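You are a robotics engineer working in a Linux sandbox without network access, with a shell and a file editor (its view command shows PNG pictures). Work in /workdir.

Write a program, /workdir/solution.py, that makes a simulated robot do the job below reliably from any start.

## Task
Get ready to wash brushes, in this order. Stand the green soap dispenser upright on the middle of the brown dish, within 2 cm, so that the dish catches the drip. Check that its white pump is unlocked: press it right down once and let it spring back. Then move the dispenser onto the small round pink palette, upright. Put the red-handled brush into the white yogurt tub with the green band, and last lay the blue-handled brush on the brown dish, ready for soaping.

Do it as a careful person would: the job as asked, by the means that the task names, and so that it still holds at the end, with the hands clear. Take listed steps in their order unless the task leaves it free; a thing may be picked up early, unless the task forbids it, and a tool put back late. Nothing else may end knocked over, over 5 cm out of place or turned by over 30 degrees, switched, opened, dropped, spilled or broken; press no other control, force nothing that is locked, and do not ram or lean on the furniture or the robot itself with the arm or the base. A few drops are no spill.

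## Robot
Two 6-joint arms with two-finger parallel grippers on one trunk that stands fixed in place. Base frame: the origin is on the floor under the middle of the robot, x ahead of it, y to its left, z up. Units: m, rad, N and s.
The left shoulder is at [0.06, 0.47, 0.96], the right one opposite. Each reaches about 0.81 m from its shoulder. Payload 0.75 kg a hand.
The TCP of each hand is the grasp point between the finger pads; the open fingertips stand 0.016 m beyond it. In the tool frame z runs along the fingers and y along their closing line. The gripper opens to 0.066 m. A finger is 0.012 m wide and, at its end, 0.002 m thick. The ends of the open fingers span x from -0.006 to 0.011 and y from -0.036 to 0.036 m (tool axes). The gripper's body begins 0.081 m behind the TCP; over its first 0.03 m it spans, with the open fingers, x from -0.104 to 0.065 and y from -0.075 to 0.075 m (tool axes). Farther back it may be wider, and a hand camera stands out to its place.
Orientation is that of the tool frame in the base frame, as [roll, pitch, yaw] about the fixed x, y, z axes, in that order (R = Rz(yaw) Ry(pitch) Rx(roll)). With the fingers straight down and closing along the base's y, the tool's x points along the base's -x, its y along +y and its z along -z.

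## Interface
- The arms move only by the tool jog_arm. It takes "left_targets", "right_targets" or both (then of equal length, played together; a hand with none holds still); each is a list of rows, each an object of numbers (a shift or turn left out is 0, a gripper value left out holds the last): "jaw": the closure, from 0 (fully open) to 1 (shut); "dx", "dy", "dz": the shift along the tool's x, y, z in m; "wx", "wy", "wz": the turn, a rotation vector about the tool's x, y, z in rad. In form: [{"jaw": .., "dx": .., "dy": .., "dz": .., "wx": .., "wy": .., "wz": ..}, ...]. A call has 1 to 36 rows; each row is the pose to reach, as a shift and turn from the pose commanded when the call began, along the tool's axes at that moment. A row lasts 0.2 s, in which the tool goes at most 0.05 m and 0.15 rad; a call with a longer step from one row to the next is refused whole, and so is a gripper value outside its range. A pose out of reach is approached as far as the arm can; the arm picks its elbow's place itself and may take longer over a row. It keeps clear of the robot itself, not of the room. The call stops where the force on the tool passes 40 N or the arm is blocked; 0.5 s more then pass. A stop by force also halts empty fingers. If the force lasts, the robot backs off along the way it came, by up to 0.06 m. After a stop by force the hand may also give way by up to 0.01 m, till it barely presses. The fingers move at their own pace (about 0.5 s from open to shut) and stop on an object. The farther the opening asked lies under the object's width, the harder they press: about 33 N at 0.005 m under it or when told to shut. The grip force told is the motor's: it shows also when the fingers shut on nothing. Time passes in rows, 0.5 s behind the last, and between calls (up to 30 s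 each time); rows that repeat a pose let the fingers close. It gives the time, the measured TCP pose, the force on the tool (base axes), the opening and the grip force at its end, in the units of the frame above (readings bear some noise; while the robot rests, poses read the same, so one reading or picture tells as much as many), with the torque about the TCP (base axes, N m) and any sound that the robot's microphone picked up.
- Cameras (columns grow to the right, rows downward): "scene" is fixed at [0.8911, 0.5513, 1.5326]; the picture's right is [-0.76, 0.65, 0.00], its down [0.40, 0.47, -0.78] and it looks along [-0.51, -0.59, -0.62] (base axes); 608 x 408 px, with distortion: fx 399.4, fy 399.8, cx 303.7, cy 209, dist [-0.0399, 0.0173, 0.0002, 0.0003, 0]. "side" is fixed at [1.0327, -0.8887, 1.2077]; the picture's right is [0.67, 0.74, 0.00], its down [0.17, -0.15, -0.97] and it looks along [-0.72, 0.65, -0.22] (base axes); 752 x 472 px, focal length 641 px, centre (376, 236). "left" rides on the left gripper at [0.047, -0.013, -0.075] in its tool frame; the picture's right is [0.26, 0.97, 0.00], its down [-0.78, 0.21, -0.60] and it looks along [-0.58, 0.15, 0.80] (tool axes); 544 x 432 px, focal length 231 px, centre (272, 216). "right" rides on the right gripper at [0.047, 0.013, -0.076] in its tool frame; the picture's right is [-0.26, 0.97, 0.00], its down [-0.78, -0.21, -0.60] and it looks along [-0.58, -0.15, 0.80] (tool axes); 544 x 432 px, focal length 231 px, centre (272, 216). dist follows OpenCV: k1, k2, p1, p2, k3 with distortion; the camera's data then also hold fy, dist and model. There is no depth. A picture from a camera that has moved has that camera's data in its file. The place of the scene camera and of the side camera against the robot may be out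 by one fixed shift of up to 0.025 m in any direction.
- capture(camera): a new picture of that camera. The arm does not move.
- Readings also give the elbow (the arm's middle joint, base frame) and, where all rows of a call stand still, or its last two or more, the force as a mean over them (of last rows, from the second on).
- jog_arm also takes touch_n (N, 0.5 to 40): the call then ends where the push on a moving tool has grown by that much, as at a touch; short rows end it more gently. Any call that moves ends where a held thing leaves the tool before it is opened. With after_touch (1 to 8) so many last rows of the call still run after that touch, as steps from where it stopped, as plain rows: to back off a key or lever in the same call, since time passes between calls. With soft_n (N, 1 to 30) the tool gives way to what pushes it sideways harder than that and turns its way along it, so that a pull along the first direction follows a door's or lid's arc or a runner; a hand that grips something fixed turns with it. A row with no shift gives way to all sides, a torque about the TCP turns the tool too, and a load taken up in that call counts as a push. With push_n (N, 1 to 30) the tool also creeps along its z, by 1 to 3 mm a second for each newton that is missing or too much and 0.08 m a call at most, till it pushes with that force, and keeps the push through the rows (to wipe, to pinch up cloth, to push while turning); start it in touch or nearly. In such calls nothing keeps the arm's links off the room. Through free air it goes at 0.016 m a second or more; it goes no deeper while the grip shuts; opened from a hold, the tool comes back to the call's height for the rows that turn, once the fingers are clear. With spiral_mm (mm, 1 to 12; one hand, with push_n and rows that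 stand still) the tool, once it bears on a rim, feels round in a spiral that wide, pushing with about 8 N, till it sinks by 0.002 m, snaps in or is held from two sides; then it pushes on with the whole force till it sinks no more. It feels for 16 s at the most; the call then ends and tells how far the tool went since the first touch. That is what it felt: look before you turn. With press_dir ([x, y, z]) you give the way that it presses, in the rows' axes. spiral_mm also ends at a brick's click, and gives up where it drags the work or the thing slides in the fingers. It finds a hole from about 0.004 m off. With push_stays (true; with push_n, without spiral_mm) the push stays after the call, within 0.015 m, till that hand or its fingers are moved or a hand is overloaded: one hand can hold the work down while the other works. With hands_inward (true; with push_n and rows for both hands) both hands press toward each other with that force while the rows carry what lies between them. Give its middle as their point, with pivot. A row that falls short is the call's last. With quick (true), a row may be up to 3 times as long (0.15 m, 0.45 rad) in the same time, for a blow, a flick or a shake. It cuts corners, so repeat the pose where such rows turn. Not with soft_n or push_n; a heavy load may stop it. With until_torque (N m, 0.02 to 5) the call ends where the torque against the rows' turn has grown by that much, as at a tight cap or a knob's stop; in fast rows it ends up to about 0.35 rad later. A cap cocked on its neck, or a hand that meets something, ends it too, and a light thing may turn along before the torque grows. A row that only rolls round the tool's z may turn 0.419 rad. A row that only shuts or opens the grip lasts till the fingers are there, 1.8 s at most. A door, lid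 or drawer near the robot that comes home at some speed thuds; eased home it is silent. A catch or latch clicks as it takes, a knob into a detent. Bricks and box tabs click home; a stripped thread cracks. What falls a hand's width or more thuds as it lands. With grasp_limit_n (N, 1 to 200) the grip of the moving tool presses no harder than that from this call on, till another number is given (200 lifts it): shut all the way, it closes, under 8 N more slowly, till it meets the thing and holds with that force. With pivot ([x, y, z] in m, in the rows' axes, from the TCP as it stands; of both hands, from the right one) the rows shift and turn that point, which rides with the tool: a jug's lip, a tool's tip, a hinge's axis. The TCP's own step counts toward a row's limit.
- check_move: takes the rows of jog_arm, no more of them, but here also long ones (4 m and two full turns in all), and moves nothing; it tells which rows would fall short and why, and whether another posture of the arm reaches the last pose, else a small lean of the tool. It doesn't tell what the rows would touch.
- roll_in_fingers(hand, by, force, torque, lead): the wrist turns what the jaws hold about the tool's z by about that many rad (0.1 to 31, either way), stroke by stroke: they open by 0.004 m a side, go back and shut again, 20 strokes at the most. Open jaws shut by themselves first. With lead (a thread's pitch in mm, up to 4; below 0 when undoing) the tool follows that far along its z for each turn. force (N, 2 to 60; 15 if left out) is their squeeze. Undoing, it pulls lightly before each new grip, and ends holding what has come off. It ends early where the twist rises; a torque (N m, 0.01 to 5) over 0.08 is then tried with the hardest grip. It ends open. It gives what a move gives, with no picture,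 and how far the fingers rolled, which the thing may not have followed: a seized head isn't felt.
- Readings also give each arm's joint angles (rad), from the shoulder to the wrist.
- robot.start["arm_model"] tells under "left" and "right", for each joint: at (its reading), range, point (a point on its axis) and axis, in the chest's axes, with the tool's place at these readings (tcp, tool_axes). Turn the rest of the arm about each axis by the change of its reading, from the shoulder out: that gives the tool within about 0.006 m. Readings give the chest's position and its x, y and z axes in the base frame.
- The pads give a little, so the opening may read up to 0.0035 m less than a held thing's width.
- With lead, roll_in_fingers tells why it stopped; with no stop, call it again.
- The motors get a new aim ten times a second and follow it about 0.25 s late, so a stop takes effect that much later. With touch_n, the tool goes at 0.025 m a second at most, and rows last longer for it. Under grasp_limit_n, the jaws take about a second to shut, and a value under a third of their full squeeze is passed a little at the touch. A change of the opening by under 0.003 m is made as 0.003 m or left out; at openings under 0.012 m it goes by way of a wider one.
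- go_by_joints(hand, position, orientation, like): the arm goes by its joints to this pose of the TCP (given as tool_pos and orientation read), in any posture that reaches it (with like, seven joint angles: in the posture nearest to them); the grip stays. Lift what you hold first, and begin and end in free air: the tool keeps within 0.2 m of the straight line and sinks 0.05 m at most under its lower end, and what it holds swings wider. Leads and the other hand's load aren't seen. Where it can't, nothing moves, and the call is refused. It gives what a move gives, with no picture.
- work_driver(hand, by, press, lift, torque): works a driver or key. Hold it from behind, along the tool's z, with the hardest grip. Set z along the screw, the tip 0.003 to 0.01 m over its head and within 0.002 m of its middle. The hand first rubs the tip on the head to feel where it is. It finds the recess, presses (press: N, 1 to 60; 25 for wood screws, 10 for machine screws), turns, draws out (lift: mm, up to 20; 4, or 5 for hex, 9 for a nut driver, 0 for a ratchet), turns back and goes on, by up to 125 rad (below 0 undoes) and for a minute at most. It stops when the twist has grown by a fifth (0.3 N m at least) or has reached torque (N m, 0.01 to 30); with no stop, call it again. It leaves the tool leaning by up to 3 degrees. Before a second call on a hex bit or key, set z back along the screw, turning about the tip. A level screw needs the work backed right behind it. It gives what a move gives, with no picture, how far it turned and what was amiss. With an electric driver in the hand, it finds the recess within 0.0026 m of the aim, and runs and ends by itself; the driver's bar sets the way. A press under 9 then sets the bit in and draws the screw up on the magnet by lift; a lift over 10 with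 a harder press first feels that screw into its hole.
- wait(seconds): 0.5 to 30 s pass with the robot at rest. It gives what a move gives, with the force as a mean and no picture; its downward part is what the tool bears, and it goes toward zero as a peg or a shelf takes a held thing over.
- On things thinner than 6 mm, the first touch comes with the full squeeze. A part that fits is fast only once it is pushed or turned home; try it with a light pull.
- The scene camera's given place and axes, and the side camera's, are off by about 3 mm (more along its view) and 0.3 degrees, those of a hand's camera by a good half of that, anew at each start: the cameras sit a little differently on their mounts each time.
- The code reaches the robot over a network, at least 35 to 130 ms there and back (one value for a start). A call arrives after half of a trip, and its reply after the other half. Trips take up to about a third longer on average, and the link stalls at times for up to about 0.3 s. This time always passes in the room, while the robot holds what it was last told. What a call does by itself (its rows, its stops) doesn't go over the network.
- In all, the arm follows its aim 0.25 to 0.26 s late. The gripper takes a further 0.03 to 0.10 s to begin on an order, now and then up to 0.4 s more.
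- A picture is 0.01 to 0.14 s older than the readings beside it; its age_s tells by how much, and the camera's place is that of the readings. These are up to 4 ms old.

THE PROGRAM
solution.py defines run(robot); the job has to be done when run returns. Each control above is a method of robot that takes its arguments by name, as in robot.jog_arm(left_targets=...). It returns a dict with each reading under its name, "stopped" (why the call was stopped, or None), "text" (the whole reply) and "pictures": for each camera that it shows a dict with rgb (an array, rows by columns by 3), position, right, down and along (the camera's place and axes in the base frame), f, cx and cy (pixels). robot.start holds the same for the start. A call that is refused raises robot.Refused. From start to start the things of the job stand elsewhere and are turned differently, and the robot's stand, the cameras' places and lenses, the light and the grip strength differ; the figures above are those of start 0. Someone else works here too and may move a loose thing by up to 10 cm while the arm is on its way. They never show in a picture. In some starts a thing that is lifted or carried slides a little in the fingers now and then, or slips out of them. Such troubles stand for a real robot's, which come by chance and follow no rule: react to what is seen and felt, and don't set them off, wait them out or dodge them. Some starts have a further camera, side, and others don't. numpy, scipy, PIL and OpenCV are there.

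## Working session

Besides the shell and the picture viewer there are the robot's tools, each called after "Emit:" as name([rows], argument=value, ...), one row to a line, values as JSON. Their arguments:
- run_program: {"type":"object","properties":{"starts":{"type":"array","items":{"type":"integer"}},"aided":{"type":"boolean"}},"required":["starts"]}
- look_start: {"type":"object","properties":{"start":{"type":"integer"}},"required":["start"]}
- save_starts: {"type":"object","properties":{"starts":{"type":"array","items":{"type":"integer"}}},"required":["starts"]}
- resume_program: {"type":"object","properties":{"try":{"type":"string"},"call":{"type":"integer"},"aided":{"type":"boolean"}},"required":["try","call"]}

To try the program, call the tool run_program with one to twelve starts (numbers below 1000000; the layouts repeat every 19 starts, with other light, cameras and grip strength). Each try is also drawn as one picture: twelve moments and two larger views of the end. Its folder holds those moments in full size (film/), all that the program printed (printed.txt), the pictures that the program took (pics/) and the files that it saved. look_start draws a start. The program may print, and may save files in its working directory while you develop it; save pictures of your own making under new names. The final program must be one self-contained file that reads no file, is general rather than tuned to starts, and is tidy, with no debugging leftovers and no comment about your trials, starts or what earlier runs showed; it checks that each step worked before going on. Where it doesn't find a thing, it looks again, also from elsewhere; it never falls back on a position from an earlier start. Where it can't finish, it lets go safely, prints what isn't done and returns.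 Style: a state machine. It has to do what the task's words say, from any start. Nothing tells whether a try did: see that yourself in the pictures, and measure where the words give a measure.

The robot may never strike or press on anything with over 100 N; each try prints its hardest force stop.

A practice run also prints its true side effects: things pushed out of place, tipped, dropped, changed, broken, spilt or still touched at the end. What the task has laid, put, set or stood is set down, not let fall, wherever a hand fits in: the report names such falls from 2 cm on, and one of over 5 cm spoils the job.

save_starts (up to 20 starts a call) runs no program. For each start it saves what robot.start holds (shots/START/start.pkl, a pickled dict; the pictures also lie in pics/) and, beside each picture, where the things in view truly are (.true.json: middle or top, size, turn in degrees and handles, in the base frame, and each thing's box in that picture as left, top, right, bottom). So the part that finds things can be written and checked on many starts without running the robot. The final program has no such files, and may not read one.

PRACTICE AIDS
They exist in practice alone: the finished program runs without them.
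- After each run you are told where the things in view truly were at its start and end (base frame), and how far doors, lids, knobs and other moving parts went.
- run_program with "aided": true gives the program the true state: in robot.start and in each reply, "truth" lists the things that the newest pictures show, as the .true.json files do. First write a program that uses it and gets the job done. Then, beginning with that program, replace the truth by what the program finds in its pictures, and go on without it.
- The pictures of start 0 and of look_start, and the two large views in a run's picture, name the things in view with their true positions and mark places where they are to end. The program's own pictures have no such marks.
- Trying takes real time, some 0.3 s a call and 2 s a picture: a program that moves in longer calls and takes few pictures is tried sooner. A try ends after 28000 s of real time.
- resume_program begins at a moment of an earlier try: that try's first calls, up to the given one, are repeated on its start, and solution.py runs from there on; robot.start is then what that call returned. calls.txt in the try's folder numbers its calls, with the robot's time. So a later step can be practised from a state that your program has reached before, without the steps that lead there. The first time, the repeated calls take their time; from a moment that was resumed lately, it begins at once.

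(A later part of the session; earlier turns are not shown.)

```bash
cd /workdir/dev; cat parts/p1*; cat parts/p2*
```

```text
"""Get ready to wash brushes.

The arms and cameras are first calibrated against the speckles of the table top. A state machine then
looks at the things, plans each move with models of them and of the arms, and checks each step's result.
Poses are 4x4 matrices in the base frame; units are m, rad and N.
"""
import collections
import contextlib
import enum
import functools
import itertools

import cv2
import numpy as np
from scipy import ndimage
from scipy.spatial.distance import cdist
from scipy.spatial.transform import Rotation

HANDS = ('left', 'right')
OTHER = {'left': 'right', 'right': 'left'}
TABLE_Z = 0.78                                  # nominal: the calibration takes up the difference
AREA = (0.2, 1.0, -0.65, 0.65)                  # x and y limits of the part of the table that is looked at
CELL = 0.01                                     # maps of the table have one entry for each of CELLS
CELLS = np.moveaxis(np.mgrid[AREA[0]:AREA[1]:CELL, AREA[2]:AREA[3]:CELL, TABLE_Z:TABLE_Z + 1][..., 0], 0, -1)
UP = np.array([0.0, 0.0, 1.0])
DEG = np.pi / 180


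class Setback(Exception):
    """A step did not work; it can be tried again after a new look."""


class ForceStop(Setback):
    """A move was stopped by the force reading."""


# ---------------------------------------------------------------- geometry

def rot_x(a):
    c, s = np.cos(a), np.sin(a)
    return np.array([[1, 0, 0], [0, c, -s], [0, s, c]])


def rot_y(a):
    c, s = np.cos(a), np.sin(a)
    return np.array([[c, 0, s], [0, 1, 0], [-s, 0, c]])


def rot_z(a):
    c, s = np.cos(a), np.sin(a)
    return np.array([[c, -s, 0], [s, c, 0], [0, 0, 1]])


def rot_of(vector):
    return cv2.Rodrigues(np.array(vector, float))[0]


def vector_of(rotation):
    return cv2.Rodrigues(np.ascontiguousarray(rotation))[0].ravel()


def pose(rotation=np.eye(3), place=(0, 0, 0)):
    out = np.eye(4)
    out[:3, :3], out[:3, 3] = rotation, place
    return out


def inverse(frame):
    return pose(frame[:3, :3].T, -frame[:3, :3].T @ frame[:3, 3])


def apply(frame, points):
    return np.asarray(points) @ frame[:3, :3].T + frame[:3, 3]


def shifted(frame, shift):
    return pose(frame[:3, :3], frame[:3, 3] + shift)


def nudged(frame, step):
    """The frame after a shift and a turn about its own origin, both in base axes."""
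    return pose(rot_of(step[3:]) @ frame[:3, :3], frame[:3, 3] + step[:3])


def gap(start, end):
    """The step that nudges one frame onto another."""
    return np.concatenate([end[:3, 3] - start[:3, 3], vector_of(end[:3, :3] @ start[:3, :3].T)])


def norm(vectors):
    return np.linalg.norm(vectors, axis=-1)


def heading(vector):
    return np.arctan2(vector[1], vector[0])


def apart(start, end, lever):
    """How far two frames differ, a turn counting by what it moves at the end of a lever."""
    return norm(gap(start, end) * np.repeat([1, lever], 3))


def around(count):
    return np.linspace(0, 2 * np.pi, count, endpoint=False)


def ramp(value, zero, one):
    return np.clip((value - zero) / (one - zero), 0, 1)


def look_up(grid, points):
    """The entries of a flat or solid map of the table at points."""
    index = np.round((points - CELLS[0, 0]) / CELL).astype(int)[..., :grid.ndim]
    return grid[tuple(np.moveaxis(np.clip(index, 0, np.array(grid.shape) - 1), -1, 0))]


def pointing(yaw, pitch, roll=0.0):
    """Tool axes with the fingers toward yaw and pitched down, the hand camera on the under side."""
    return rot_z(yaw) @ rot_y(np.pi / 2 + pitch) @ rot_z(roll)


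# ---------------------------------------------------------------- kinematics

class Kinematics:
    """One arm. Its joints: waist, upper arm from upright, elbow bend, forearm roll, wrist bend, wrist roll."""

    LOW = np.array([-3.0, -1.55, 0.12, -2.95, 0.12, -3.02])
    HIGH = np.array([3.0, 1.385, 2.8, 2.95, 2.16, 3.02])
    # Expected size of the errors: joint zeros, sag under the links' weight, shoulder place, camera mount.
    ERROR_SIZE = np.array([0.035] * 6 + [0.002] * 3 + [0.004] * 3 + [0.002] * 3 + [0.003] * 3)

    def __init__(self, model, chest):
        points = np.array(model['point'])
        self.shoulder = points[1] + chest
        self.upper, self.fore = norm(points[3] - points[1]), norm(points[5] - points[3])
        self.hand = norm(np.array(model['tcp']) - points[5])
        self.errors = np.zeros(len(self.ERROR_SIZE))

    def chain(self, q):
        """Elbow, wrist and tool frame of an ideal arm."""
        waist = rot_z(q[0])
        forearm = waist @ rot_y(q[1] + q[2])
        elbow = self.shoulder + self.upper * waist @ [np.sin(q[1]), 0, np.cos(q[1])]
        wrist = elbow + self.fore * forearm[:, 2]
        axes = forearm @ rot_z(q[3]) @ rot_y(q[4]) @ rot_z(q[5])
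        return elbow, wrist, pose(axes, wrist + self.hand * axes[:, 2])

    def ideal_joints(self, tool, flipped=False):
        """Joints of an ideal arm for a tool frame; the elbow is straight where it is out of reach."""
        wrist = tool[:3, 3] - self.hand * tool[:3, 2] - self.shoulder
        waist = heading(wrist)
        bend = np.arccos(min(1, (wrist @ wrist - self.upper ** 2 - self.fore ** 2) / (2 * self.upper * self.fore)))
        lean = (np.arctan2(np.hypot(wrist[0], wrist[1]), wrist[2])
                - np.arctan2(self.fore * np.sin(bend), self.upper + self.fore * np.cos(bend)))
        rest = (rot_z(waist) @ rot_y(lean + bend)).T @ tool[:3, :3]
        sign = -1 if flipped else 1
        return np.array([waist, lean, bend, heading(sign * rest[:, 2]), sign * np.arccos(min(1, rest[2, 2])),
                         np.arctan2(sign * rest[2, 1], -sign * rest[2, 0])])

    @staticmethod
    def loads(q):
        """Rough torques of the links' weight on shoulder, elbow and wrist."""
        s, c = np.sin(q[1] + q[2]), np.cos(q[1] + q[2])
        elbow = 4.2 * s + 0.9 * (s * np.cos(q[4]) + c * np.cos(q[3]) * np.sin(q[4]))
        return elbow + 7.0 * np.sin(q[1]), elbow, 0.9 * (s * np.cos(q[3]) * np.cos(q[4]) + c * np.sin(q[4]))

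    def _joint_errors(self, q, errors):
        out = errors[:6].copy()
        out[[1, 2, 4]] += errors[6:9] * self.loads(q)
        return out

    def tool(self, q, errors=None):
        """Where the tool truly is when the joints read q."""
        errors = self.errors if errors is None else errors
        return shifted(self.chain(q + self._joint_errors(q, errors))[2], errors[9:12])

    def joints(self, tool):
        """The joint readings that truly bring the tool to this frame."""
        q = self.ideal_joints(shifted(tool, -self.errors[9:12]))
        return q - self._joint_errors(q - self.errors[:6], self.errors) if q[2] > 0 else q

    def margins(self, q):
        """How far each joint is inside its usable range."""
        return np.minimum(q - self.LOW, self.HIGH - q)

    def track(self, tools, reserve=0.0):
        """The joints for a row of tool frames, or None if the arm cannot pass smoothly through them."""
        path = []
        for tool in tools:
            q = self.joints(tool)
            if (self.margins(q) < (reserve if path else -0.1)).any() or path and np.abs(q - path[-1]).max() > 0.5:
                return None
            path.append(q)

    def line(self, start, end, reserve=0.0):
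        step, count = gap(start, end), int(apart(start, end, 0.2) / 0.02) + 2
        return self.track((nudged(start, step * share) for share in np.linspace(0, 1, count)), reserve)

    def levers(self, q):
        """How fast the tool rises as each joint turns."""
        return (np.array([self.chain(q + d)[2][2, 3] for d in np.eye(6) * 1e-4]) - self.chain(q)[2][2, 3]) / 1e-4

    def body(self, q, width):
        """Spheres (x, y, z, radius) that enclose the arm and its hand."""
        tool, hand = self.tool(q), hand_spheres(round(width, 3))
        elbow, wrist, _ = self.chain(q + self.errors[:6])
        links = np.vstack([np.linspace(wrist, elbow, 8), np.linspace(elbow, self.shoulder, 6)[1:-1]])
        return np.vstack([np.c_[apply(tool, hand[:, :3]), hand[:, 3]], np.c_[links, np.full(len(links), 0.05)]])


OPENING = 0.066
CAMERA = np.array([0.047, 0, -0.075])
FINGERTIP = np.array([0.008, 0, 0.016])         # the corner on the camera's side, in tool axes
FINGER_END = (-0.006, 0.011)                    # the span of a fingertip in x, at its widest
# Sections of a finger from its root to its tip: z, least and greatest x, least and greatest y beyond the pad.
FINGER = np.array([(-.081, -.030, .026, .011, .04), (-.055, -.031, .024, .011, .03),
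                   (-.030, -.024, .018, .007, .02), (.016, -.006, .007, 0, .002)])


def finger_points(side, width, levels):
    sections = np.transpose([np.interp(levels, FINGER[:, 0], column) for column in FINGER.T])
    return np.array([(x, side * (width / 2 + y), z) for z, *limits in sections for x in limits[:2] for y in limits[2:]])


@functools.lru_cache(None)
def hand_spheres(width):
    fingers = np.vstack([finger_points(side, width, np.linspace(-0.07, FINGERTIP[2], 9)) for side in (1, -1)])
    rail = [(x, y, -.101, .026) for x in (-.018, .018) for y in np.linspace(-.056, .056, 5)]
    housing = [(0, 0, -.145, .052), (0, 0, -.175, .05), (-.075, 0, -.115, .041)]
    camera = [(.05, y, -.086, .021) for y in (.013, -.013)]
    return np.vstack([np.c_[fingers, np.full(len(fingers), 0.002)], rail, housing, camera])


def off_table(tool, width):
    """A tool frame, raised if its fingertips would bear on the table."""
    lowest = apply(tool, hand_spheres(width)[:, :3])[:, 2].min()
    return shifted(tool, max(0, TABLE_Z + 0.0005 - lowest) * UP)


# ---------------------------------------------------------------- pictures

def colour_maps(rgb):
    """For each colour of interest, how well each pixel matches it (0 to 255)."""
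    hue, sat, val = cv2.split(cv2.cvtColor(rgb / np.float32(255), cv2.COLOR_RGB2HSV))

    def tint(low, high, soft):
        return ramp(np.abs((hue - (low + high) / 2 + 180) % 360 - 180), (high - low) / 2 + soft, (high - low) / 2)

    lit = ramp(val, 0.10, 0.18)
    wood = tint(36, 60, 5) * ramp(sat, 0.15, 0.28) * ramp(val, 0.25, 0.38)
    table_hue = min(47, np.median(np.r_[hue[(wood > 0.5) & (val < 0.96)], 42]))
    maps = {
        'green': tint(90, 165, 20) * ramp(sat, 0.25, 0.42) * lit,
        'olive': tint(62, 165, 10) * ramp(sat, 0.25, 0.42) * ramp(val, 0.70, 0.58) * lit,
        'pink': tint(295, 345, 10) * ramp(sat, 0.15, 0.30) * ramp(val, 0.25, 0.35),
        'red': tint(-12, 10, 9) * ramp(sat, 0.42, 0.58) * ramp(val, 0.25, 0.35),
        'blue': tint(205, 240, 15) * ramp(sat, 0.25, 0.42) * ramp(val, 0.18, 0.28),
        'brown': tint(3, 26, 7) * ramp(sat, 0.12, 0.22) * ramp(sat, 0.82, 0.70) * ramp(val, 0.18, 0.28),
        'umber': tint(3, 42, 8) * ramp(sat, 0.32, 0.44) * ramp(val, 0.42, 0.34) * lit,
        'white': ramp(sat, 0.30, 0.18) * ramp(val, 0.30, 0.42),
        'grey': ramp(sat, 0.30, 0.18),
        'wood': wood,
        'table': wood * tint(float(table_hue) - 3, 70, 4),
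        'dull': ramp(val, 0.75, 0.62) * ramp(sat, 0.42, 0.32),
        'robot': ramp(val, 0.40, 0.30) * ramp(sat * val, 0.12, 0.07),
    }
    return {colour: cv2.convertScaleAbs(match, alpha=255) for colour, match in maps.items()}


class View:
    """A picture and the camera's pose for it (axes: right, down, along)."""

    def __init__(self, camera, picture, arm=None):
        self.camera, self.q = camera, arm and arm.q
        self.rgb = cv2.GaussianBlur(np.asarray(picture['rgb'], np.float32), (0, 0), 0.6)
        self.colours = colour_maps(self.rgb)
        self.focal = np.array([picture['f'], picture.get('fy', picture['f'])])
        self.centre = np.array([picture['cx'], picture['cy']]) - 0.5
        self.distortion = np.array(picture.get('dist', np.zeros(5)), float)
        axes = np.column_stack([picture['right'], picture['down'], picture['along']])
        self.frame = pose(Rotation.from_matrix(axes).as_matrix(), picture['position'])
        self.mount = inverse(arm.read_tool()) @ self.frame if arm else self.frame
        for side in (1, -1) if arm else ():
            finger = apply(arm.read_tool(), finger_points(side, arm.width, FINGER[:, 0]))
            cv2.fillConvexPoly(self.colours['robot'], cv2.convexHull(self.project(finger).astype(np.int32)), 255)
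        self.bare = self._bare_table()

    def mask_arms(self, bodies):
        """Count what is dull and grey within the arms' spheres as robot, too."""
        cover = np.zeros_like(self.colours['robot'])
        for *centre, radius in np.vstack(bodies):
            depth = (centre - self.frame[:3, 3]) @ self.frame[:3, 2]
            if depth > radius + 0.03:
                size = int(1.2 * radius * self.focal[0] / depth)
                cv2.circle(cover, self.project(centre).astype(int).tolist(), size, 1, -1)
        self.colours['robot'] = np.maximum(self.colours['robot'], cover * self.colours['dull'])

    def _distort(self, x, y):
        k1, k2, p1, p2, k3 = self.distortion
        r = np.minimum(x * x + y * y, 3.0)
        gain = 1 + r * (k1 + r * (k2 + r * k3))
        return np.stack([x * gain + 2 * p1 * x * y + p2 * (r + 2 * x * x),
                         y * gain + 2 * p2 * x * y + p1 * (r + 2 * y * y)], -1)

    def project(self, points):
        local = (points - self.frame[:3, 3]) @ self.frame[:3, :3]
        flat = np.clip(local[..., :2] / np.maximum(local[..., 2:], 1e-4), -8, 8)
        if self.distortion.any():
            flat = self._distort(flat[..., 0], flat[..., 1])
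        return flat * self.focal + self.centre

    def rays(self, pixels):
        """Directions of pixels in the camera's own axes."""
        seen = flat = (pixels - self.centre) / self.focal
        for _ in range(6):
            flat = flat + seen - self._distort(flat[..., 0], flat[..., 1])
        return np.concatenate([flat, np.ones_like(flat[..., :1])], -1)

    def at_height(self, rays, z):
        directions = rays @ self.frame[:3, :3].T
        return self.frame[:3, 3] + directions * (z - self.frame[2, 3]) / np.minimum(directions[..., 2:], -1e-4)

    def shows(self, pixels):
        rows, columns = self.rgb.shape[:2]
        return ((pixels > 1) & (pixels < [columns - 2, rows - 2])).all(-1)

    @staticmethod
    def sample(image, pixels):
        """The image's values at a two-dimensional array of pixels."""
        return cv2.remap(image, pixels.astype(np.float32), None, cv2.INTER_LINEAR, borderMode=cv2.BORDER_REPLICATE)

    def match(self, colour, pixels):
        """How well pixels match a colour, from 0 to 1."""
        return self.sample(self.colours[colour], pixels) / np.float32(255)

    def _bare_table(self):
        """A mask of the pixels that show the table top, speckles included."""
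        bare = cv2.blur(np.minimum(self.colours['table'], ~self.colours['robot']), (5, 5)) > 0.6 * 255
        return cv2.morphologyEx(bare.astype(np.uint8), cv2.MORPH_CLOSE, np.ones((5, 5), np.uint8))

    def archive(self):
        """Keep only what the calibration needs."""
        self.rgb, self.colours = cv2.convertScaleAbs(self.rgb), None


# ---------------------------------------------------------------- calibration

Texture = collections.namedtuple('Texture', 'detail valid frame')


class Calibration:
    """Finds the errors of the arms and cameras that make all pictures of the table top agree."""

    CELL = 0.002
    PATCH = 14
    MOST_VIEWS = 12
    SCENE_ERROR_SIZE = np.array([0.015] * 3 + [0.004] * 3)
    HEIGHT_ERROR_SIZE = 0.01
    PLAY = np.array([0.0004] * 3 + [0.0007] * 3)        # what the arm's model may miss in a single picture

    def __init__(self, kinematics):
        self.kinematics = kinematics
        self.scene_error = np.zeros(6)
        self.views, self.textures, self.plays, self.ties = [], [], [], []
        x, y = np.meshgrid(np.arange(*AREA[:2], self.CELL), np.arange(*AREA[2:], self.CELL), indexing='ij')
        self.grid = np.dstack([x, y, np.full_like(x, TABLE_Z)])
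        size = len(Kinematics.ERROR_SIZE)
        self.slots = {'scene': slice(0, 6), 'left': slice(6, 6 + size), 'right': slice(6 + size, 6 + 2 * size)}
        spread = np.diag(np.r_[self.SCENE_ERROR_SIZE, Kinematics.ERROR_SIZE, Kinematics.ERROR_SIZE] ** 2)
        heights = [2, 6 + 11, 6 + size + 11]
        spread[np.ix_(heights, heights)] += self.HEIGHT_ERROR_SIZE ** 2
        self.prior = np.linalg.inv(spread)

    def _errors(self, camera):
        return self.scene_error if camera == 'scene' else self.kinematics[camera].errors

    def camera_frame(self, view, errors=None):
        errors = self._errors(view.camera) if errors is None else errors
        if view.camera == 'scene':
            return nudged(view.mount, errors)
        return self.kinematics[view.camera].tool(view.q, errors) @ nudged(view.mount, errors[12:])

    def count(self, camera):
        return sum(view.camera == camera for view in self.views)

    def place(self, view, learn):
        """Set a picture's true pose. Pictures from a new posture of an arm also refine the calibration."""
        same = [old for old in self.views if old.camera == view.camera]
        if same and view.camera == 'scene':
            view.frame = same[0].frame
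        elif learn and len(same) < self.MOST_VIEWS and all(np.abs(old.q - view.q).max() > 0.15 for old in same):
            self.add(view)
        else:
            view.frame = self.camera_frame(view)

    def _texture(self, view):
        """The fine pattern of the table from above, where it is valid, and the camera's pose that was used."""
        pixels = view.project(self.grid)
        offset = self.grid - view.frame[:3, 3]
        footprint = (offset @ view.frame[:3, 2]) ** 2 / view.focal[0] / (view.frame[2, 3] - TABLE_Z)
        bare = view.sample(cv2.erode(view.bare, np.ones((5, 5), np.uint8)), pixels) > 0
        valid = (bare & view.shows(pixels) & (footprint < 0.008)).astype(np.float32)
        image = np.log(view.sample(view.rgb + np.float32(40), pixels)) * valid[..., None]
        fine, coarse = (cv2.GaussianBlur(image, (0, 0), s) / (cv2.GaussianBlur(valid, (0, 0), s)[..., None] + 1e-4)
                        for s in (0.7, 3.0))
        detail = (fine - coarse) * valid[..., None]
        power, axes = np.linalg.eigh(detail.reshape(-1, 3).T @ detail.reshape(-1, 3) / (valid.sum() + 1))
        detail = detail @ (axes / np.sqrt(power + 0.02 * power.max() + 1e-8) @ axes.T)
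        return Texture(np.tanh(detail / 2).astype(np.float16), valid > 0, view.frame)

    def _old_texture(self, index):
        if norm(gap(self.textures[index].frame, self.views[index].frame)) > 0.002:
            self.textures[index] = self._texture(self.views[index])
        return self.textures[index]

    def _rays(self, frame, cells):
        """Directions of cells of a texture in the camera's own axes."""
        local = apply(inverse(frame), self.grid[0, 0] + np.c_[cells[:, ::-1] * self.CELL, np.zeros(len(cells))])
        return local / local[:, 2:]

    def _match(self, new, old, reach):
        """Pairs of rays that meet the same spot of the table."""
        half, rim = self.PATCH, self.PATCH + reach
        cover = np.minimum(*(cv2.blur(np.float32(texture.valid), (2 * half + 1,) * 2) for texture in (new, old)))
        padded = cv2.copyMakeBorder(np.float32(old.detail), rim, rim, rim, rim, cv2.BORDER_CONSTANT)
        energy = np.sqrt(cv2.blur((padded ** 2).sum(2), (2 * half + 1,) * 2) + 0.04) * (2 * half + 1)
        cells = (np.argwhere(cover[half:-half:half, half:-half:half] > 0.65) + 1) * half
        here, there = [], []
        for i, j in cells[::len(cells) // 200 + 1]:
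            patch = np.float32(new.detail[i - half:i + half + 1, j - half:j + half + 1])
            score = cv2.matchTemplate(padded[i:i + 2 * rim + 1, j:j + 2 * rim + 1], patch, cv2.TM_CCORR)
            score /= energy[i + half:, j + half:][:2 * reach + 1, :2 * reach + 1] * (np.linalg.norm(patch) + 1e-6)
            a, b = np.unravel_index(score.argmax(), score.shape)
            if score[a, b] > 0.3 and 0 < a < 2 * reach and 0 < b < 2 * reach:
                peak = [0.5 * (s[0] - s[2]) / (s[0] + s[2] - 2 * s[1] - 1e-9)
                        for s in (score[a, b - 1:b + 2], score[a - 1:a + 2, b])]
                here.append((j, i))
                there.append((j + b - reach + peak[0], i + a - reach + peak[1]))
        if len(here) < 14:
            return None
        here, there = np.float32(here), np.float32(there)
        good = cv2.findHomography(here, there, cv2.RANSAC, 0.7 + reach / 40)[1].ravel() > 0
        if good.sum() < max(14, 0.25 * len(here)):
            return None
        return [self._rays(texture.frame, cells[good]) for texture, cells in ((new, here), (old, there))]

    def add(self, view):
        """Tie a picture to the earlier ones and fit all errors anew. Tells whether it could be tied."""
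        view.frame = self.camera_frame(view)
        index, settled = len(self.views), len(self.ties)
        reaches = (45, 6, 4) if self.count(view.camera) == 0 else (20, 4) if self.count(view.camera) < 4 else (5,)
        self.views.append(view)
        self.plays.append(np.zeros(6))
        for reach in reaches:
            texture = self._texture(view)
            overlaps = [(texture.valid & old.valid).sum() for old in self.textures]
            matches = [(k, self._match(texture, self._old_texture(k), reach)) for k in np.argsort(overlaps)[::-1][:4]]
            ties = [(index, rays[0], k, rays[1]) for k, rays in matches if rays]
            if not ties:
                break
            self.ties[settled:] = ties
            self._solve()
        if ties or index == 0:
            self.textures.append(texture)
            return True
        del self.views[index:], self.plays[index:], self.ties[settled:]
        self._solve()
        view.frame = self.camera_frame(view)
        return False

    def _spots(self, index, rays):
        """Where rays meet the table, how that changes with the camera's pose, and how uncertain it is."""
        view = self.views[index]
        spots = view.at_height(rays, TABLE_Z)
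        arm = spots - view.frame[:3, 3]
        flatten = np.eye(3)[:2] - arm[:, :2, None] / arm[:, 2, None, None] * UP
        change = np.concatenate([flatten, np.cross(arm[:, None], flatten)], -1)
        per_pixel = flatten @ view.frame[:3, :2] * (arm @ view.frame[:3, 2] / view.focal[0])[:, None, None]
        return spots[:, :2], change, per_pixel @ per_pixel.transpose(0, 2, 1) * 0.3 ** 2 + np.eye(2) * 0.0002 ** 2

    def _solve(self):
        shared, count = len(self.prior), len(self.views)
        prior = np.diag(np.r_[np.zeros(shared), np.tile(self.PLAY ** -2.0, count)])
        prior[:shared, :shared] = self.prior
        for tolerance in (300, 30, 3, 2):
            to_poses = np.hstack([np.zeros((6 * count, shared)), np.eye(6 * count)])
            for k, view in enumerate(self.views):
                errors, frame = self._errors(view.camera), self.camera_frame(view)
                to_poses[6 * k:6 * k + 6, self.slots[view.camera]] = np.transpose(
                    [gap(frame, self.camera_frame(view, errors + d)) / 1e-3 for d in np.eye(len(errors)) * 1e-3])
            normal, pull = np.zeros((6 * count, 6 * count)), np.zeros(6 * count)
            for a, rays_a, b, rays_b in self.ties:
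                spots_a, change_a, spread_a = self._spots(a, rays_a)
                spots_b, change_b, spread_b = self._spots(b, rays_b)
                whiten = np.linalg.inv(np.linalg.cholesky(spread_a + spread_b))
                miss = (whiten @ (spots_a - spots_b)[..., None])[..., 0]
                weight = (1 + (norm(miss) / tolerance) ** 2) ** -0.5
                rows = (whiten @ np.concatenate([change_a, -change_b], -1) * weight[:, None, None]).reshape(-1, 12)
                at = np.r_[6 * a:6 * a + 6, 6 * b:6 * b + 6]
                normal[np.ix_(at, at)] += rows.T @ rows
                pull[at] += rows.T @ (miss * weight[:, None]).ravel()
            state = np.concatenate([self._errors(camera) for camera in self.slots] + self.plays)
            state -= np.linalg.solve(to_poses.T @ normal @ to_poses + prior, to_poses.T @ pull + prior @ state)
            for camera, slot in self.slots.items():
                self._errors(camera)[:] = state[slot]
            self.plays = list(state[shared:].reshape(-1, 6))
            for view, play in zip(self.views, self.plays):
                view.frame = nudged(self.camera_frame(view), play)
```

```bash
cd /workdir/dev; cat parts/p3*; sed -n 1,260p parts/p4*
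```

```text
# ---------------------------------------------------------------- moving the arms

class Link:
    """The robot's controls and its latest readings."""

    def __init__(self, robot):
        self.robot, self.readings = robot, dict(robot.start)

    def call(self, control, **arguments):
        reply = getattr(self.robot, control)(**arguments)
        self.readings.update(reply)
        return reply


class Arm:
    """Drives one arm along paths of joint readings, leading each joint by what friction and sag take."""

    MAX_ROWS = 36
    LEARNING_RATE = np.array([0.2, 0.5, 0.4, 0.15, 0.3, 0.15])
    SHOULDER_LEADS = (-0.0038, -0.002)                              # further lead for each N m of the links' weight
    STIFFNESS = np.array([200, 195, 420, 70, 100, 50])              # N m for each rad of lead

    def __init__(self, link, hand):
        self.link, self.hand = link, hand
        self.kinematics = Kinematics(link.readings['arm_model'][hand], link.readings['chest position'])
        self.command, self.command_known = self.read_tool(), False
        # How far the command has to lead each joint when it moves down (first row) or up its range.
        self.leads = np.array([[-2.5, -11, -15, -2.5, -5, -3], [2.5, 10, 2, 2, 1.5, 3]]) / 1000
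        self.rising = np.ones(6, int)
        self.load = 0.0                                             # the upward force that the tool is to exert
        self.side = np.sign(self.kinematics.shoulder[1])
        self.rest = np.array([-0.3 * self.side, -0.3, 1.6, 0, 1.5, 0])

    def reading(self, name):
        return self.link.readings[f'{self.hand}_{name}']

    def read_tool(self):
        return pose(Rotation.from_euler('xyz', self.reading('orientation')).as_matrix(), self.reading('tool_pos'))

    @property
    def q(self):
        return self.kinematics.ideal_joints(self.read_tool(), self.reading('joint angles')[5] < 0)

    @property
    def tool(self):
        return self.kinematics.tool(self.q)

    @property
    def width(self):
        return self.reading('grip_width')

    def body(self):
        return self.kinematics.body(self.q, self.width)

    def send(self, commands, widths=()):
        """Jog through commanded tool frames, split into as many rows and calls as they need.

        widths are the openings of the fingers in the first rows; the last one stays.
        """
        jaws = [{'jaw': float(np.clip(1 - width / OPENING, 0, 1))} for width in widths] or [{}]
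        frames = [self.command]
        for command in commands:
            last = frames[-1]
            step = gap(last, command)
            count = int(max(norm(step[:3]) / 0.048, norm(step[3:]) / 0.135)) + 1
            frames += [nudged(last, step * k / count) for k in range(1, count)] + [command]
        del frames[0]
        while frames:
            steps = [gap(np.eye(4), inverse(self.command) @ frame) for frame in frames[:self.MAX_ROWS]]
            rows = [dict(zip(('dx', 'dy', 'dz', 'wx', 'wy', 'wz'), step.tolist()), **jaws[min(k, len(jaws) - 1)])
                    for k, step in enumerate(itertools.takewhile(lambda s: norm(s[3:]) < 1.5, steps))]
            reply = self.link.call('jog_arm', **{f'{self.hand}_targets': rows})
            self.command, frames, jaws = frames[len(rows) - 1], frames[len(rows):], jaws[-1:]
            if reply['stopped'] or 'out of reach' in reply['text']:
                self.command, self.command_known = self.read_tool(), False
                reason = reply['stopped'] or 'out of reach'
                raise (ForceStop if 'force on the tool' in reason else Setback)(reason)

    def _command_for(self, q):
        lead = self.leads[self.rising, range(6)] + self.load * self.kinematics.levers(q) / self.STIFFNESS
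        lead[1] += self.SHOULDER_LEADS[self.rising[1]] * self.kinematics.loads(q)[0]
        return self.kinematics.chain(q + lead)[2]

    def synchronise(self):
        """Give the arm an absolute command for where it is, so that later relative ones are exact."""
        command = self._command_for(self.q)
        self.link.call('go_by_joints', hand=self.hand, position=command[:3, 3].tolist(),
                       orientation=Rotation.from_matrix(command[:3, :3]).as_euler('xyz').tolist(),
                       like=list(self.reading('joint angles')))
        self.command, self.command_known = command, True

    def follow(self, path, pace=0.03, learn=True, width=None):
        """Move through joint readings, at most at pace (m a row). Only moves in free air may learn the leads.

        With the elbow nearly straight, friction alone reads as a large force and may stop the arm:
        it then goes on, as long as it gets further.
        """
        for attempts_left in reversed(range(10)):
            before = self.q
            try:
                self._glide(path, pace, width)
                break
            except ForceStop:
                if not attempts_left or self.q[2] > 1.2 or np.abs(self.q - before).max() < 0.003:
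                    raise
                path, pace = path[min(norm(path - self.q).argmin() + 1, len(path) - 1):], min(pace, 0.02)
        if learn:
            self.leads[self.rising, range(6)] += np.clip(path[-1] - self.q, -0.012, 0.012) * self.LEARNING_RATE
            self.leads.sort(axis=0)

    def _glide(self, path, pace, width):
        if not self.command_known:
            self.synchronise()
        start = self.q
        path = np.vstack([start, path])
        frames = [self.kinematics.chain(q)[2] for q in path]
        steps = np.array([gap(a, b) for a, b in zip(frames, frames[1:])])
        lengths = np.max([norm(steps[:, :3]), 0.25 * norm(steps[:, 3:]), 0.15 * np.abs(np.diff(path, axis=0)).max(1),
                          0.5 * np.abs(np.diff(path[:, 2])) * ramp(path[1:, 2], 1.3, 0.9)], 0)
        covered = np.r_[0, np.cumsum(lengths + 1e-6)]
        for count in range(2, 1000):
            speeds = np.minimum(1, np.minimum(np.arange(count) + 0.7, np.arange(count)[::-1] + 0.4) / 3)
            if speeds.sum() * pace >= covered[-1]:
                break
        rows = np.transpose([np.interp(np.cumsum(speeds) / speeds.sum() * covered[-1], covered, q) for q in path.T])
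        commands, turning_point = [], start
        for q in rows:
            self.rising = np.where(np.abs(q - turning_point) > 0.001, q > turning_point, self.rising)
            turning_point = np.where(self.rising, np.maximum(q, turning_point), np.minimum(q, turning_point))
            commands.append(self._command_for(q))
        self.send(commands, [] if width is None else [width])

    def line(self, tool, pace=0.012, **options):
        """Move the tool straight to a frame."""
        path = self.kinematics.line(self.tool, tool)
        if path is None:
            raise Setback(f'the {self.hand} arm has no straight way')
        self.follow(path[1:], pace, **options)

    def settle(self, tool, tolerance=0.0015, **options):
        """Move straight to a frame, and correct what is left sideways."""
        self.line(tool, **options)
        for _ in range(3):
            miss = gap(self.tool, tool)
            if norm(miss[:2]) < tolerance and abs(miss[2]) < 2 * tolerance and norm(miss[3:]) < 8 * tolerance:
                return
            self.line(tool)

    def bear_down(self, tool, force):
        """Go on downward toward a frame with a force. The joints keep the leads of the way down."""
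        self.load = -force
        self.send([self._command_for(self.kinematics.joints(tool))] * 2)

    def ease_off(self):
        """Rise a little while the fingertips bear on something: there they would jam as they shut."""
        for _ in range(4):
            if self.reading('ft_force')[2] > 11:
                self.line(shifted(self.tool, 0.0012 * UP), learn=False)

    def grip(self, width, squeeze=False):
        """Bring the fingers gently to an opening, and then shut them hard if they are to squeeze."""
        steps = np.linspace(self.width, width, int(abs(width - self.width) / 0.008) + 2)
        widths = [*steps[1:]] + [0 if squeeze else width] * 3
        self.send([self.command] * len(widths), widths)


# ---------------------------------------------------------------- models of the things

def rings(*levels, count=40, power=2.0):
    """Points on level rings, each given as (height, radius) or (height, radius in x, radius in y)."""
    x, y = (np.sign(t) * np.abs(t) ** (2 / power) for t in (np.cos(around(count)), np.sin(around(count))))
    return np.vstack([np.c_[level[1] * x, level[-1] * y, np.full(count, level[0])] for level in levels])


def rod(*sections, power=2.0):
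    """Points on cross-sections along x, each given as (x, half width, half height)."""
    return rings(*sections, count=16, power=power)[:, [2, 0, 1]]


def outline(parts, frame, view):
    """Points along the visible edges of convex parts: places, pixels, outward normals and the part of each."""
    hulls, found = [], []
    distances = [norm(apply(frame, points.mean(0)) - view.frame[:3, 3]) for points, _ in parts]
    for k, (points, _) in enumerate(parts):
        points = apply(frame, points)
        points = points[(points - view.frame[:3, 3]) @ view.frame[:3, 2] > 0.015]
        if len(points) < 8:
            continue
        pixels = view.project(points)
        corners = cv2.convexHull(pixels.astype(np.float32), returnPoints=False).ravel()
        corners = np.r_[corners, corners[0]]
        sides = np.diff(pixels[corners], axis=0)
        normals = sides[:, ::-1] * [1, -1] / (norm(sides)[:, None] + 1e-9)
        hulls.append((k, pixels[corners[:-1]], normals))
        lengths = np.r_[0, np.cumsum(norm(sides))]
        count = int(np.clip(lengths[-1] / 2.5, 8, 110))
        at = np.interp((np.arange(count) + 0.5) / count * lengths[-1], lengths, np.arange(len(lengths)))
        side = np.minimum(at.astype(int), len(sides) - 1)
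        share = (at - side)[:, None]
        found.append((points[corners[side]] * (1 - share) + points[corners[side + 1]] * share, normals[side],
                      np.full(count, k)))
    if not found:
        return None
    places, normals, owner = (np.concatenate(column) for column in zip(*found))
    pixels = view.project(places)
    keep = view.shows(pixels + 3 * normals) & view.shows(pixels - 3 * normals)
    keep &= np.array([bool(colours) for _, colours in parts])[owner]
    for k, corners, sides in hulls:
        inside = (((pixels + normals)[:, None] - corners) * sides).sum(-1).max(1) < 0
        hides = np.array([j != k and (distances[k] < distances[j] or parts[j][1][:1] == parts[k][1][:1])
                          for j in range(len(parts))])
        keep &= ~(inside & hides[owner])
    return (places[keep], pixels[keep], normals[keep], owner[keep]) if keep.sum() > 5 else None


def find_edges(parts, view, pixels, normals, owner, reach):
    """For each outline point: how far out the edge lies, how sure that is, and if it is clear of the robot."""
    steps = np.arange(-np.ceil(reach) - 3, np.ceil(reach) + 3.1, 0.5)
    line = pixels[:, None] + steps[:, None] * normals[:, None]
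    profile = view.sample(view.rgb, line)
    slope = norm(profile[:, 7:-5] - profile[:, 5:-7])
    match = np.zeros_like(slope)
    for k in np.unique(owner):
        mine = [view.match(colour, line[owner == k]) for colour in parts[k][1]]
        inner = np.array([np.maximum(m[:, 2:-10], m[:, 4:-8]) for m in mine])
        outer = np.array([(m[:, 10:-2] + m[:, 12:]) / 2 for m in mine])
        match[owner == k] = (inner * (1 - outer)).max(0) * (1 - 0.6 * outer.max(0))
    match *= ramp(slope, 4, 12)
    merit = match * slope * np.exp(-0.7 * (steps[6:-6] / reach) ** 2)
    merit[:, 1:-1] *= (slope[:, 1:-1] >= slope[:, :-2]) & (slope[:, 1:-1] >= slope[:, 2:])
    best, rows = merit[:, 1:-1].argmax(1) + 1, np.arange(len(merit))
    before, peak, after = (slope[rows, best + k] for k in (-1, 0, 1))
    offsets = steps[6:-6][best] + 0.25 * np.clip((before - after) / (before + after - 2 * peak - 1e-6), -1, 1)
    robot = view.match('robot', line)
    sure = match[rows, best] * (merit[rows, best] > 0) * (1 - 0.7 * robot[rows, best + 11])
    return offsets, sure, robot[:, len(steps) // 2 - 3] < 0.5


Fit = collections.namedtuple('Fit', 'frame grade')


def prefer(fit, rival, margin=0.08):
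    """A fit, unless its rival is clearly better."""
    return rival if rival.grade > fit.grade + margin else fit


class Thing:
    """A thing of the job: its shape for seeing and for keeping clear, and where it was last seen."""

    GOOD_GRADE = 0.62                                   # enough where the thing is expected
    SURE_GRADE = 0.75                                   # needed anywhere else
    SHARP_GRADE = 0.9                                   # needed to correct a known place by a little
    SLID = (0.02, 0.02, 0.001, 0.005, 0.005, 0.2)       # slack of a fit for a thing that rests level
    LOOSE = (0.02, 0.02, 0.006, 0.08, 0.08, 0.2)        # and for one that may lean
    name = ''
    parts = ()                  # convex point sets with their colours; those without any only hide others
    probes = ()                 # for the search: (points, colours, weight[, cap])
    solids = ()                 # upright prisms with round ends: (middle x, half length, radius, bottom, top)
    hollow = None               # (radius, floor) of the room inside
    wall = None                 # (radius, height) of what hides other things
    rests = (np.eye(4),)        # the ways it may rest on something level
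    leanings = ()               # and against something low
    turns = 1                   # how many headings to try in a search

    def __init__(self, others):
        self.others = others
        self.frame, self.seen = None, False
        self.decoys = np.zeros(CELLS.shape[:2], bool)       # where the table itself has the thing's colour

    @property
    def place(self):
        return self.frame[:3, 3]

    def skin(self):
        return np.vstack([rings((z, radius), count=8) + (x, 0, 0) for middle, half, radius, bottom, top in self.solids
                          for x in np.linspace(middle - half, middle + half, int(half / 0.012) + 1)
                          for z in np.linspace(bottom, top, int((top - bottom) / 0.04) + 2)])

    def distance(self, points):
        """From each point to the thing's surface."""
        x, y, z = np.moveaxis(apply(inverse(self.frame), points), -1, 0)
        gaps = np.array([(np.hypot(np.maximum(np.abs(x - middle) - half, 0), y) - radius,
                          np.maximum(bottom - z, z - top)) for middle, half, radius, bottom, top in self.solids])
        outer = (np.linalg.norm(np.maximum(gaps, 0), axis=1) + np.minimum(gaps.max(1), 0)).min(0)
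        if self.hollow:
            return np.maximum(outer, np.minimum(self.hollow[0] - np.hypot(x, y), z - self.hollow[1]))
        return outer

    def hides(self, points, sights):
        """Which lines of sight, from points to a camera, pass through the thing."""
        radius, height = self.wall
        rise = np.maximum(sights[..., 2:], 1e-4)
        if self.frame[2, 2] < 0.9:
            middle = apply(self.frame, height / 2 * UP)
            return self.distance(points + sights * np.clip((middle[2] - points[..., 2:]) / rise, 0, 1)) < 0.01
        start = (points - self.place)[..., :2]
        level = sights[..., :2] * np.clip((self.place[2] + height - points[..., 2:]) / rise, 0, 1)
        nearest = np.clip(-(start * level).sum(-1) / (norm(level) ** 2 + 1e-9), 0, 1)[..., None]
        return (norm(start + nearest * level) < radius) & (np.maximum(norm(start), norm(start + level)) > radius)

    def hidden(self, points, view):
        """Which points lie behind another thing."""
        hidden = np.zeros(points.shape[:-1], bool)
        for other in self.others:
            if other is not self and other.wall and other.frame is not None:
                hidden |= other.hides(points, view.frame[:3, 3] - points)
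        return hidden

    def visible(self, points, view):
        """The pixels of points, and how far each is in plain sight."""
        pixels = view.project(points)
        return pixels, (view.shows(pixels) & ~self.hidden(points, view)) * (1 - view.match('robot', pixels))

    def sightings(self, frame, views):
        """How many pictures would show the thing in a pose."""
        return sum(self.visible(apply(frame, self.probes[0][0])[None], view)[1].mean() for view in views)

    def aspect(self, frames, view):
        """For each of many poses, how much a picture can tell about it."""
        return np.ones(len(frames))

    def likeness(self, frames, views, probes=None):
        """For each of many poses, how well the colours in the pictures fit the thing."""
        if len(frames) > 2000:
            return np.concatenate([self.likeness(half, views, probes) for half in np.array_split(frames, 2)])
        total = np.zeros(len(frames))
        for points, colours, weight, *cap in probes or self.probes:
            places = points @ frames[:, :3, :3].transpose(0, 2, 1) + frames[:, None, :3, 3]
            matched, seen = 0.0, 0.0
            for view in views:
                pixels, visible = self.visible(places, view)
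                visible *= self.aspect(frames, view)[:, None]
                match = np.max([view.match(colour, pixels) for colour in colours], axis=0)
                matched, seen = matched + (match * visible).mean(1), seen + visible.mean(1)
            total += np.minimum(weight * matched / np.maximum(seen, 0.5), min(cap, default=1))
        return total

    def fit_outline(self, parts, guess, views, slack, about=None):
        """The pose near a guess that best explains the edges, and the share of the outline that was found.

        slack is how far the pose may shift and turn, in the axes of about or else in the base axes.
        """
        about = pose(place=guess[:3, 3]) if about is None else about
        motion = np.kron(np.eye(2), about[:3, :3].T)
        motion[:3, 3:] = about[:3, :3].T @ np.cross(np.eye(3), about[:3, 3] - guess[:3, 3]).T
        frame, prior = guess, motion.T @ np.diag(np.asarray(slack) ** -2.0) @ motion
        for reach in (0.014, 0.008, 0.004, 0.002, 0.002):
            normal, pull, found, looked = prior.copy(), prior @ gap(frame, guess), 0.0, 0.06
            for view in views:
                edge = outline(parts, frame, view)
                if edge is None:
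                    continue
                places, pixels, normals, owner = edge
                scale = view.focal[0] / np.median((places - view.frame[:3, 3]) @ view.frame[:3, 2])
                span = np.clip(reach * scale, 2.5, 45)
                offsets, sure, shown = find_edges(parts, view, pixels, normals, owner, span)
                shown &= ~self.hidden(places, view)
                by_shift = ((view.project(places + np.eye(3)[:, None] * 1e-4) - pixels) * normals).sum(-1).T / 1e-4
                rows = np.hstack([by_shift, np.cross(places - frame[:3, 3], by_shift)])
                noise = np.hypot(0.5, 0.0005 * scale)
                weight = sure * shown / (1 + (offsets / max(span / 3, noise)) ** 2) / noise ** 2
                weight *= min(0.5, 15 / (sure[shown].sum() + 1))
                normal += rows.T @ (rows * weight[:, None])
                pull += rows.T @ (offsets * weight)
                found += ((sure > 0.15) & (np.abs(offsets) < 2.5 * noise) & shown).sum() / (shown.sum() + 40)
                looked += shown.sum() / (shown.sum() + 40)
            frame = nudged(frame, np.linalg.solve(normal, pull))
        return frame, found / looked

    def fit(self, guess, views, slack, about=None):
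        """The pose near a guess, with a grade for how well it fits (about 1 when well)."""
        frame, share = self.fit_outline(self.parts, guess, views, slack, about)
        return Fit(frame, 0.6 * share + 0.6 * self.likeness(frame[None], views)[0])

    def bed(self, spots):
        """The height of what the thing would rest on at spots of the table."""
        return np.full(len(spots), TABLE_Z)

    def at_rest(self, frame):
        """The nearest pose in which the thing rests level."""
        level = pose(rot_z(heading(frame[:, 0])), np.r_[frame[:2, 3], self.bed(frame[None, :2, 3])])
        return min((level @ rest for rest in self.rests), key=lambda rest: apart(rest, frame, 0.1))

    def fit_resting(self, guess, views):
        frame, grade = self.fit(self.at_rest(guess), views, self.SLID)
        return Fit(self.at_rest(frame), grade)

    def best_fit(self, frames, views, fit):
        """The best fit from the few of many poses that look most like the thing."""
        scores = self.likeness(frames, views) if len(frames) else np.zeros(0)
        guesses = []
        for k in np.argsort(-scores)[:600]:
            if len(guesses) < 5 and scores[k] > 0.3 and all(apart(frames[k], guess, 0.05) > 0.025 for guess in guesses):
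                guesses.append(frames[k])
        return max((fit(guess, views) for guess in guesses), key=lambda found: found.grade, default=Fit(None, 0))

    def candidates(self, views):
        """Poses on the table at which the thing's main colour shows."""
        spots = np.mgrid[AREA[0] + 0.05:AREA[1] - 0.1:0.008, AREA[2] + 0.05:AREA[3] - 0.05:0.008].reshape(2, -1).T
        spots = np.c_[spots, self.bed(spots)]
        middle, found = self.probes[0][0].mean(0), []
        for rest in (*self.rests, *self.leanings):
            rest = shifted(rest, -apply(rest, middle) * [1, 1, 0])
            frames = np.tile(rest, (len(spots), 1, 1))
            frames[:, :3, 3] += spots
            key = [(middle[None], self.probes[0][1], 1)] if self.turns > 1 else self.probes[:1]
            likely = spots[self.likeness(frames, views, key) > 0.3]
            for yaw in around(self.turns):
                found.append(np.tile(pose(rot_z(yaw)) @ rest, (len(likely), 1, 1)))
                found[-1][:, :3, 3] += likely
        return np.concatenate(found)

    def search(self, views, within):
        """The best fit within a distance of where the thing was; in doubt, it has not been turned round."""
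        frames = self.candidates(views)
        if self.frame is None:
            return self.best_fit(frames, views, self.fit_resting)
        frames = frames[norm(frames[:, :2, 3] - self.place[:2]) < within]
        alike = frames[:, :3, 0] @ self.frame[:3, 0] > 0
        return prefer(*(self.best_fit(frames[chosen], views, self.fit_resting) for chosen in (alike, ~alike)))

    def has_left(self, frame, tolerance=0.015):
        return apart(frame, self.frame, 0.04 if self.turns > 1 else 0) > tolerance

    def adopt(self, fit):
```

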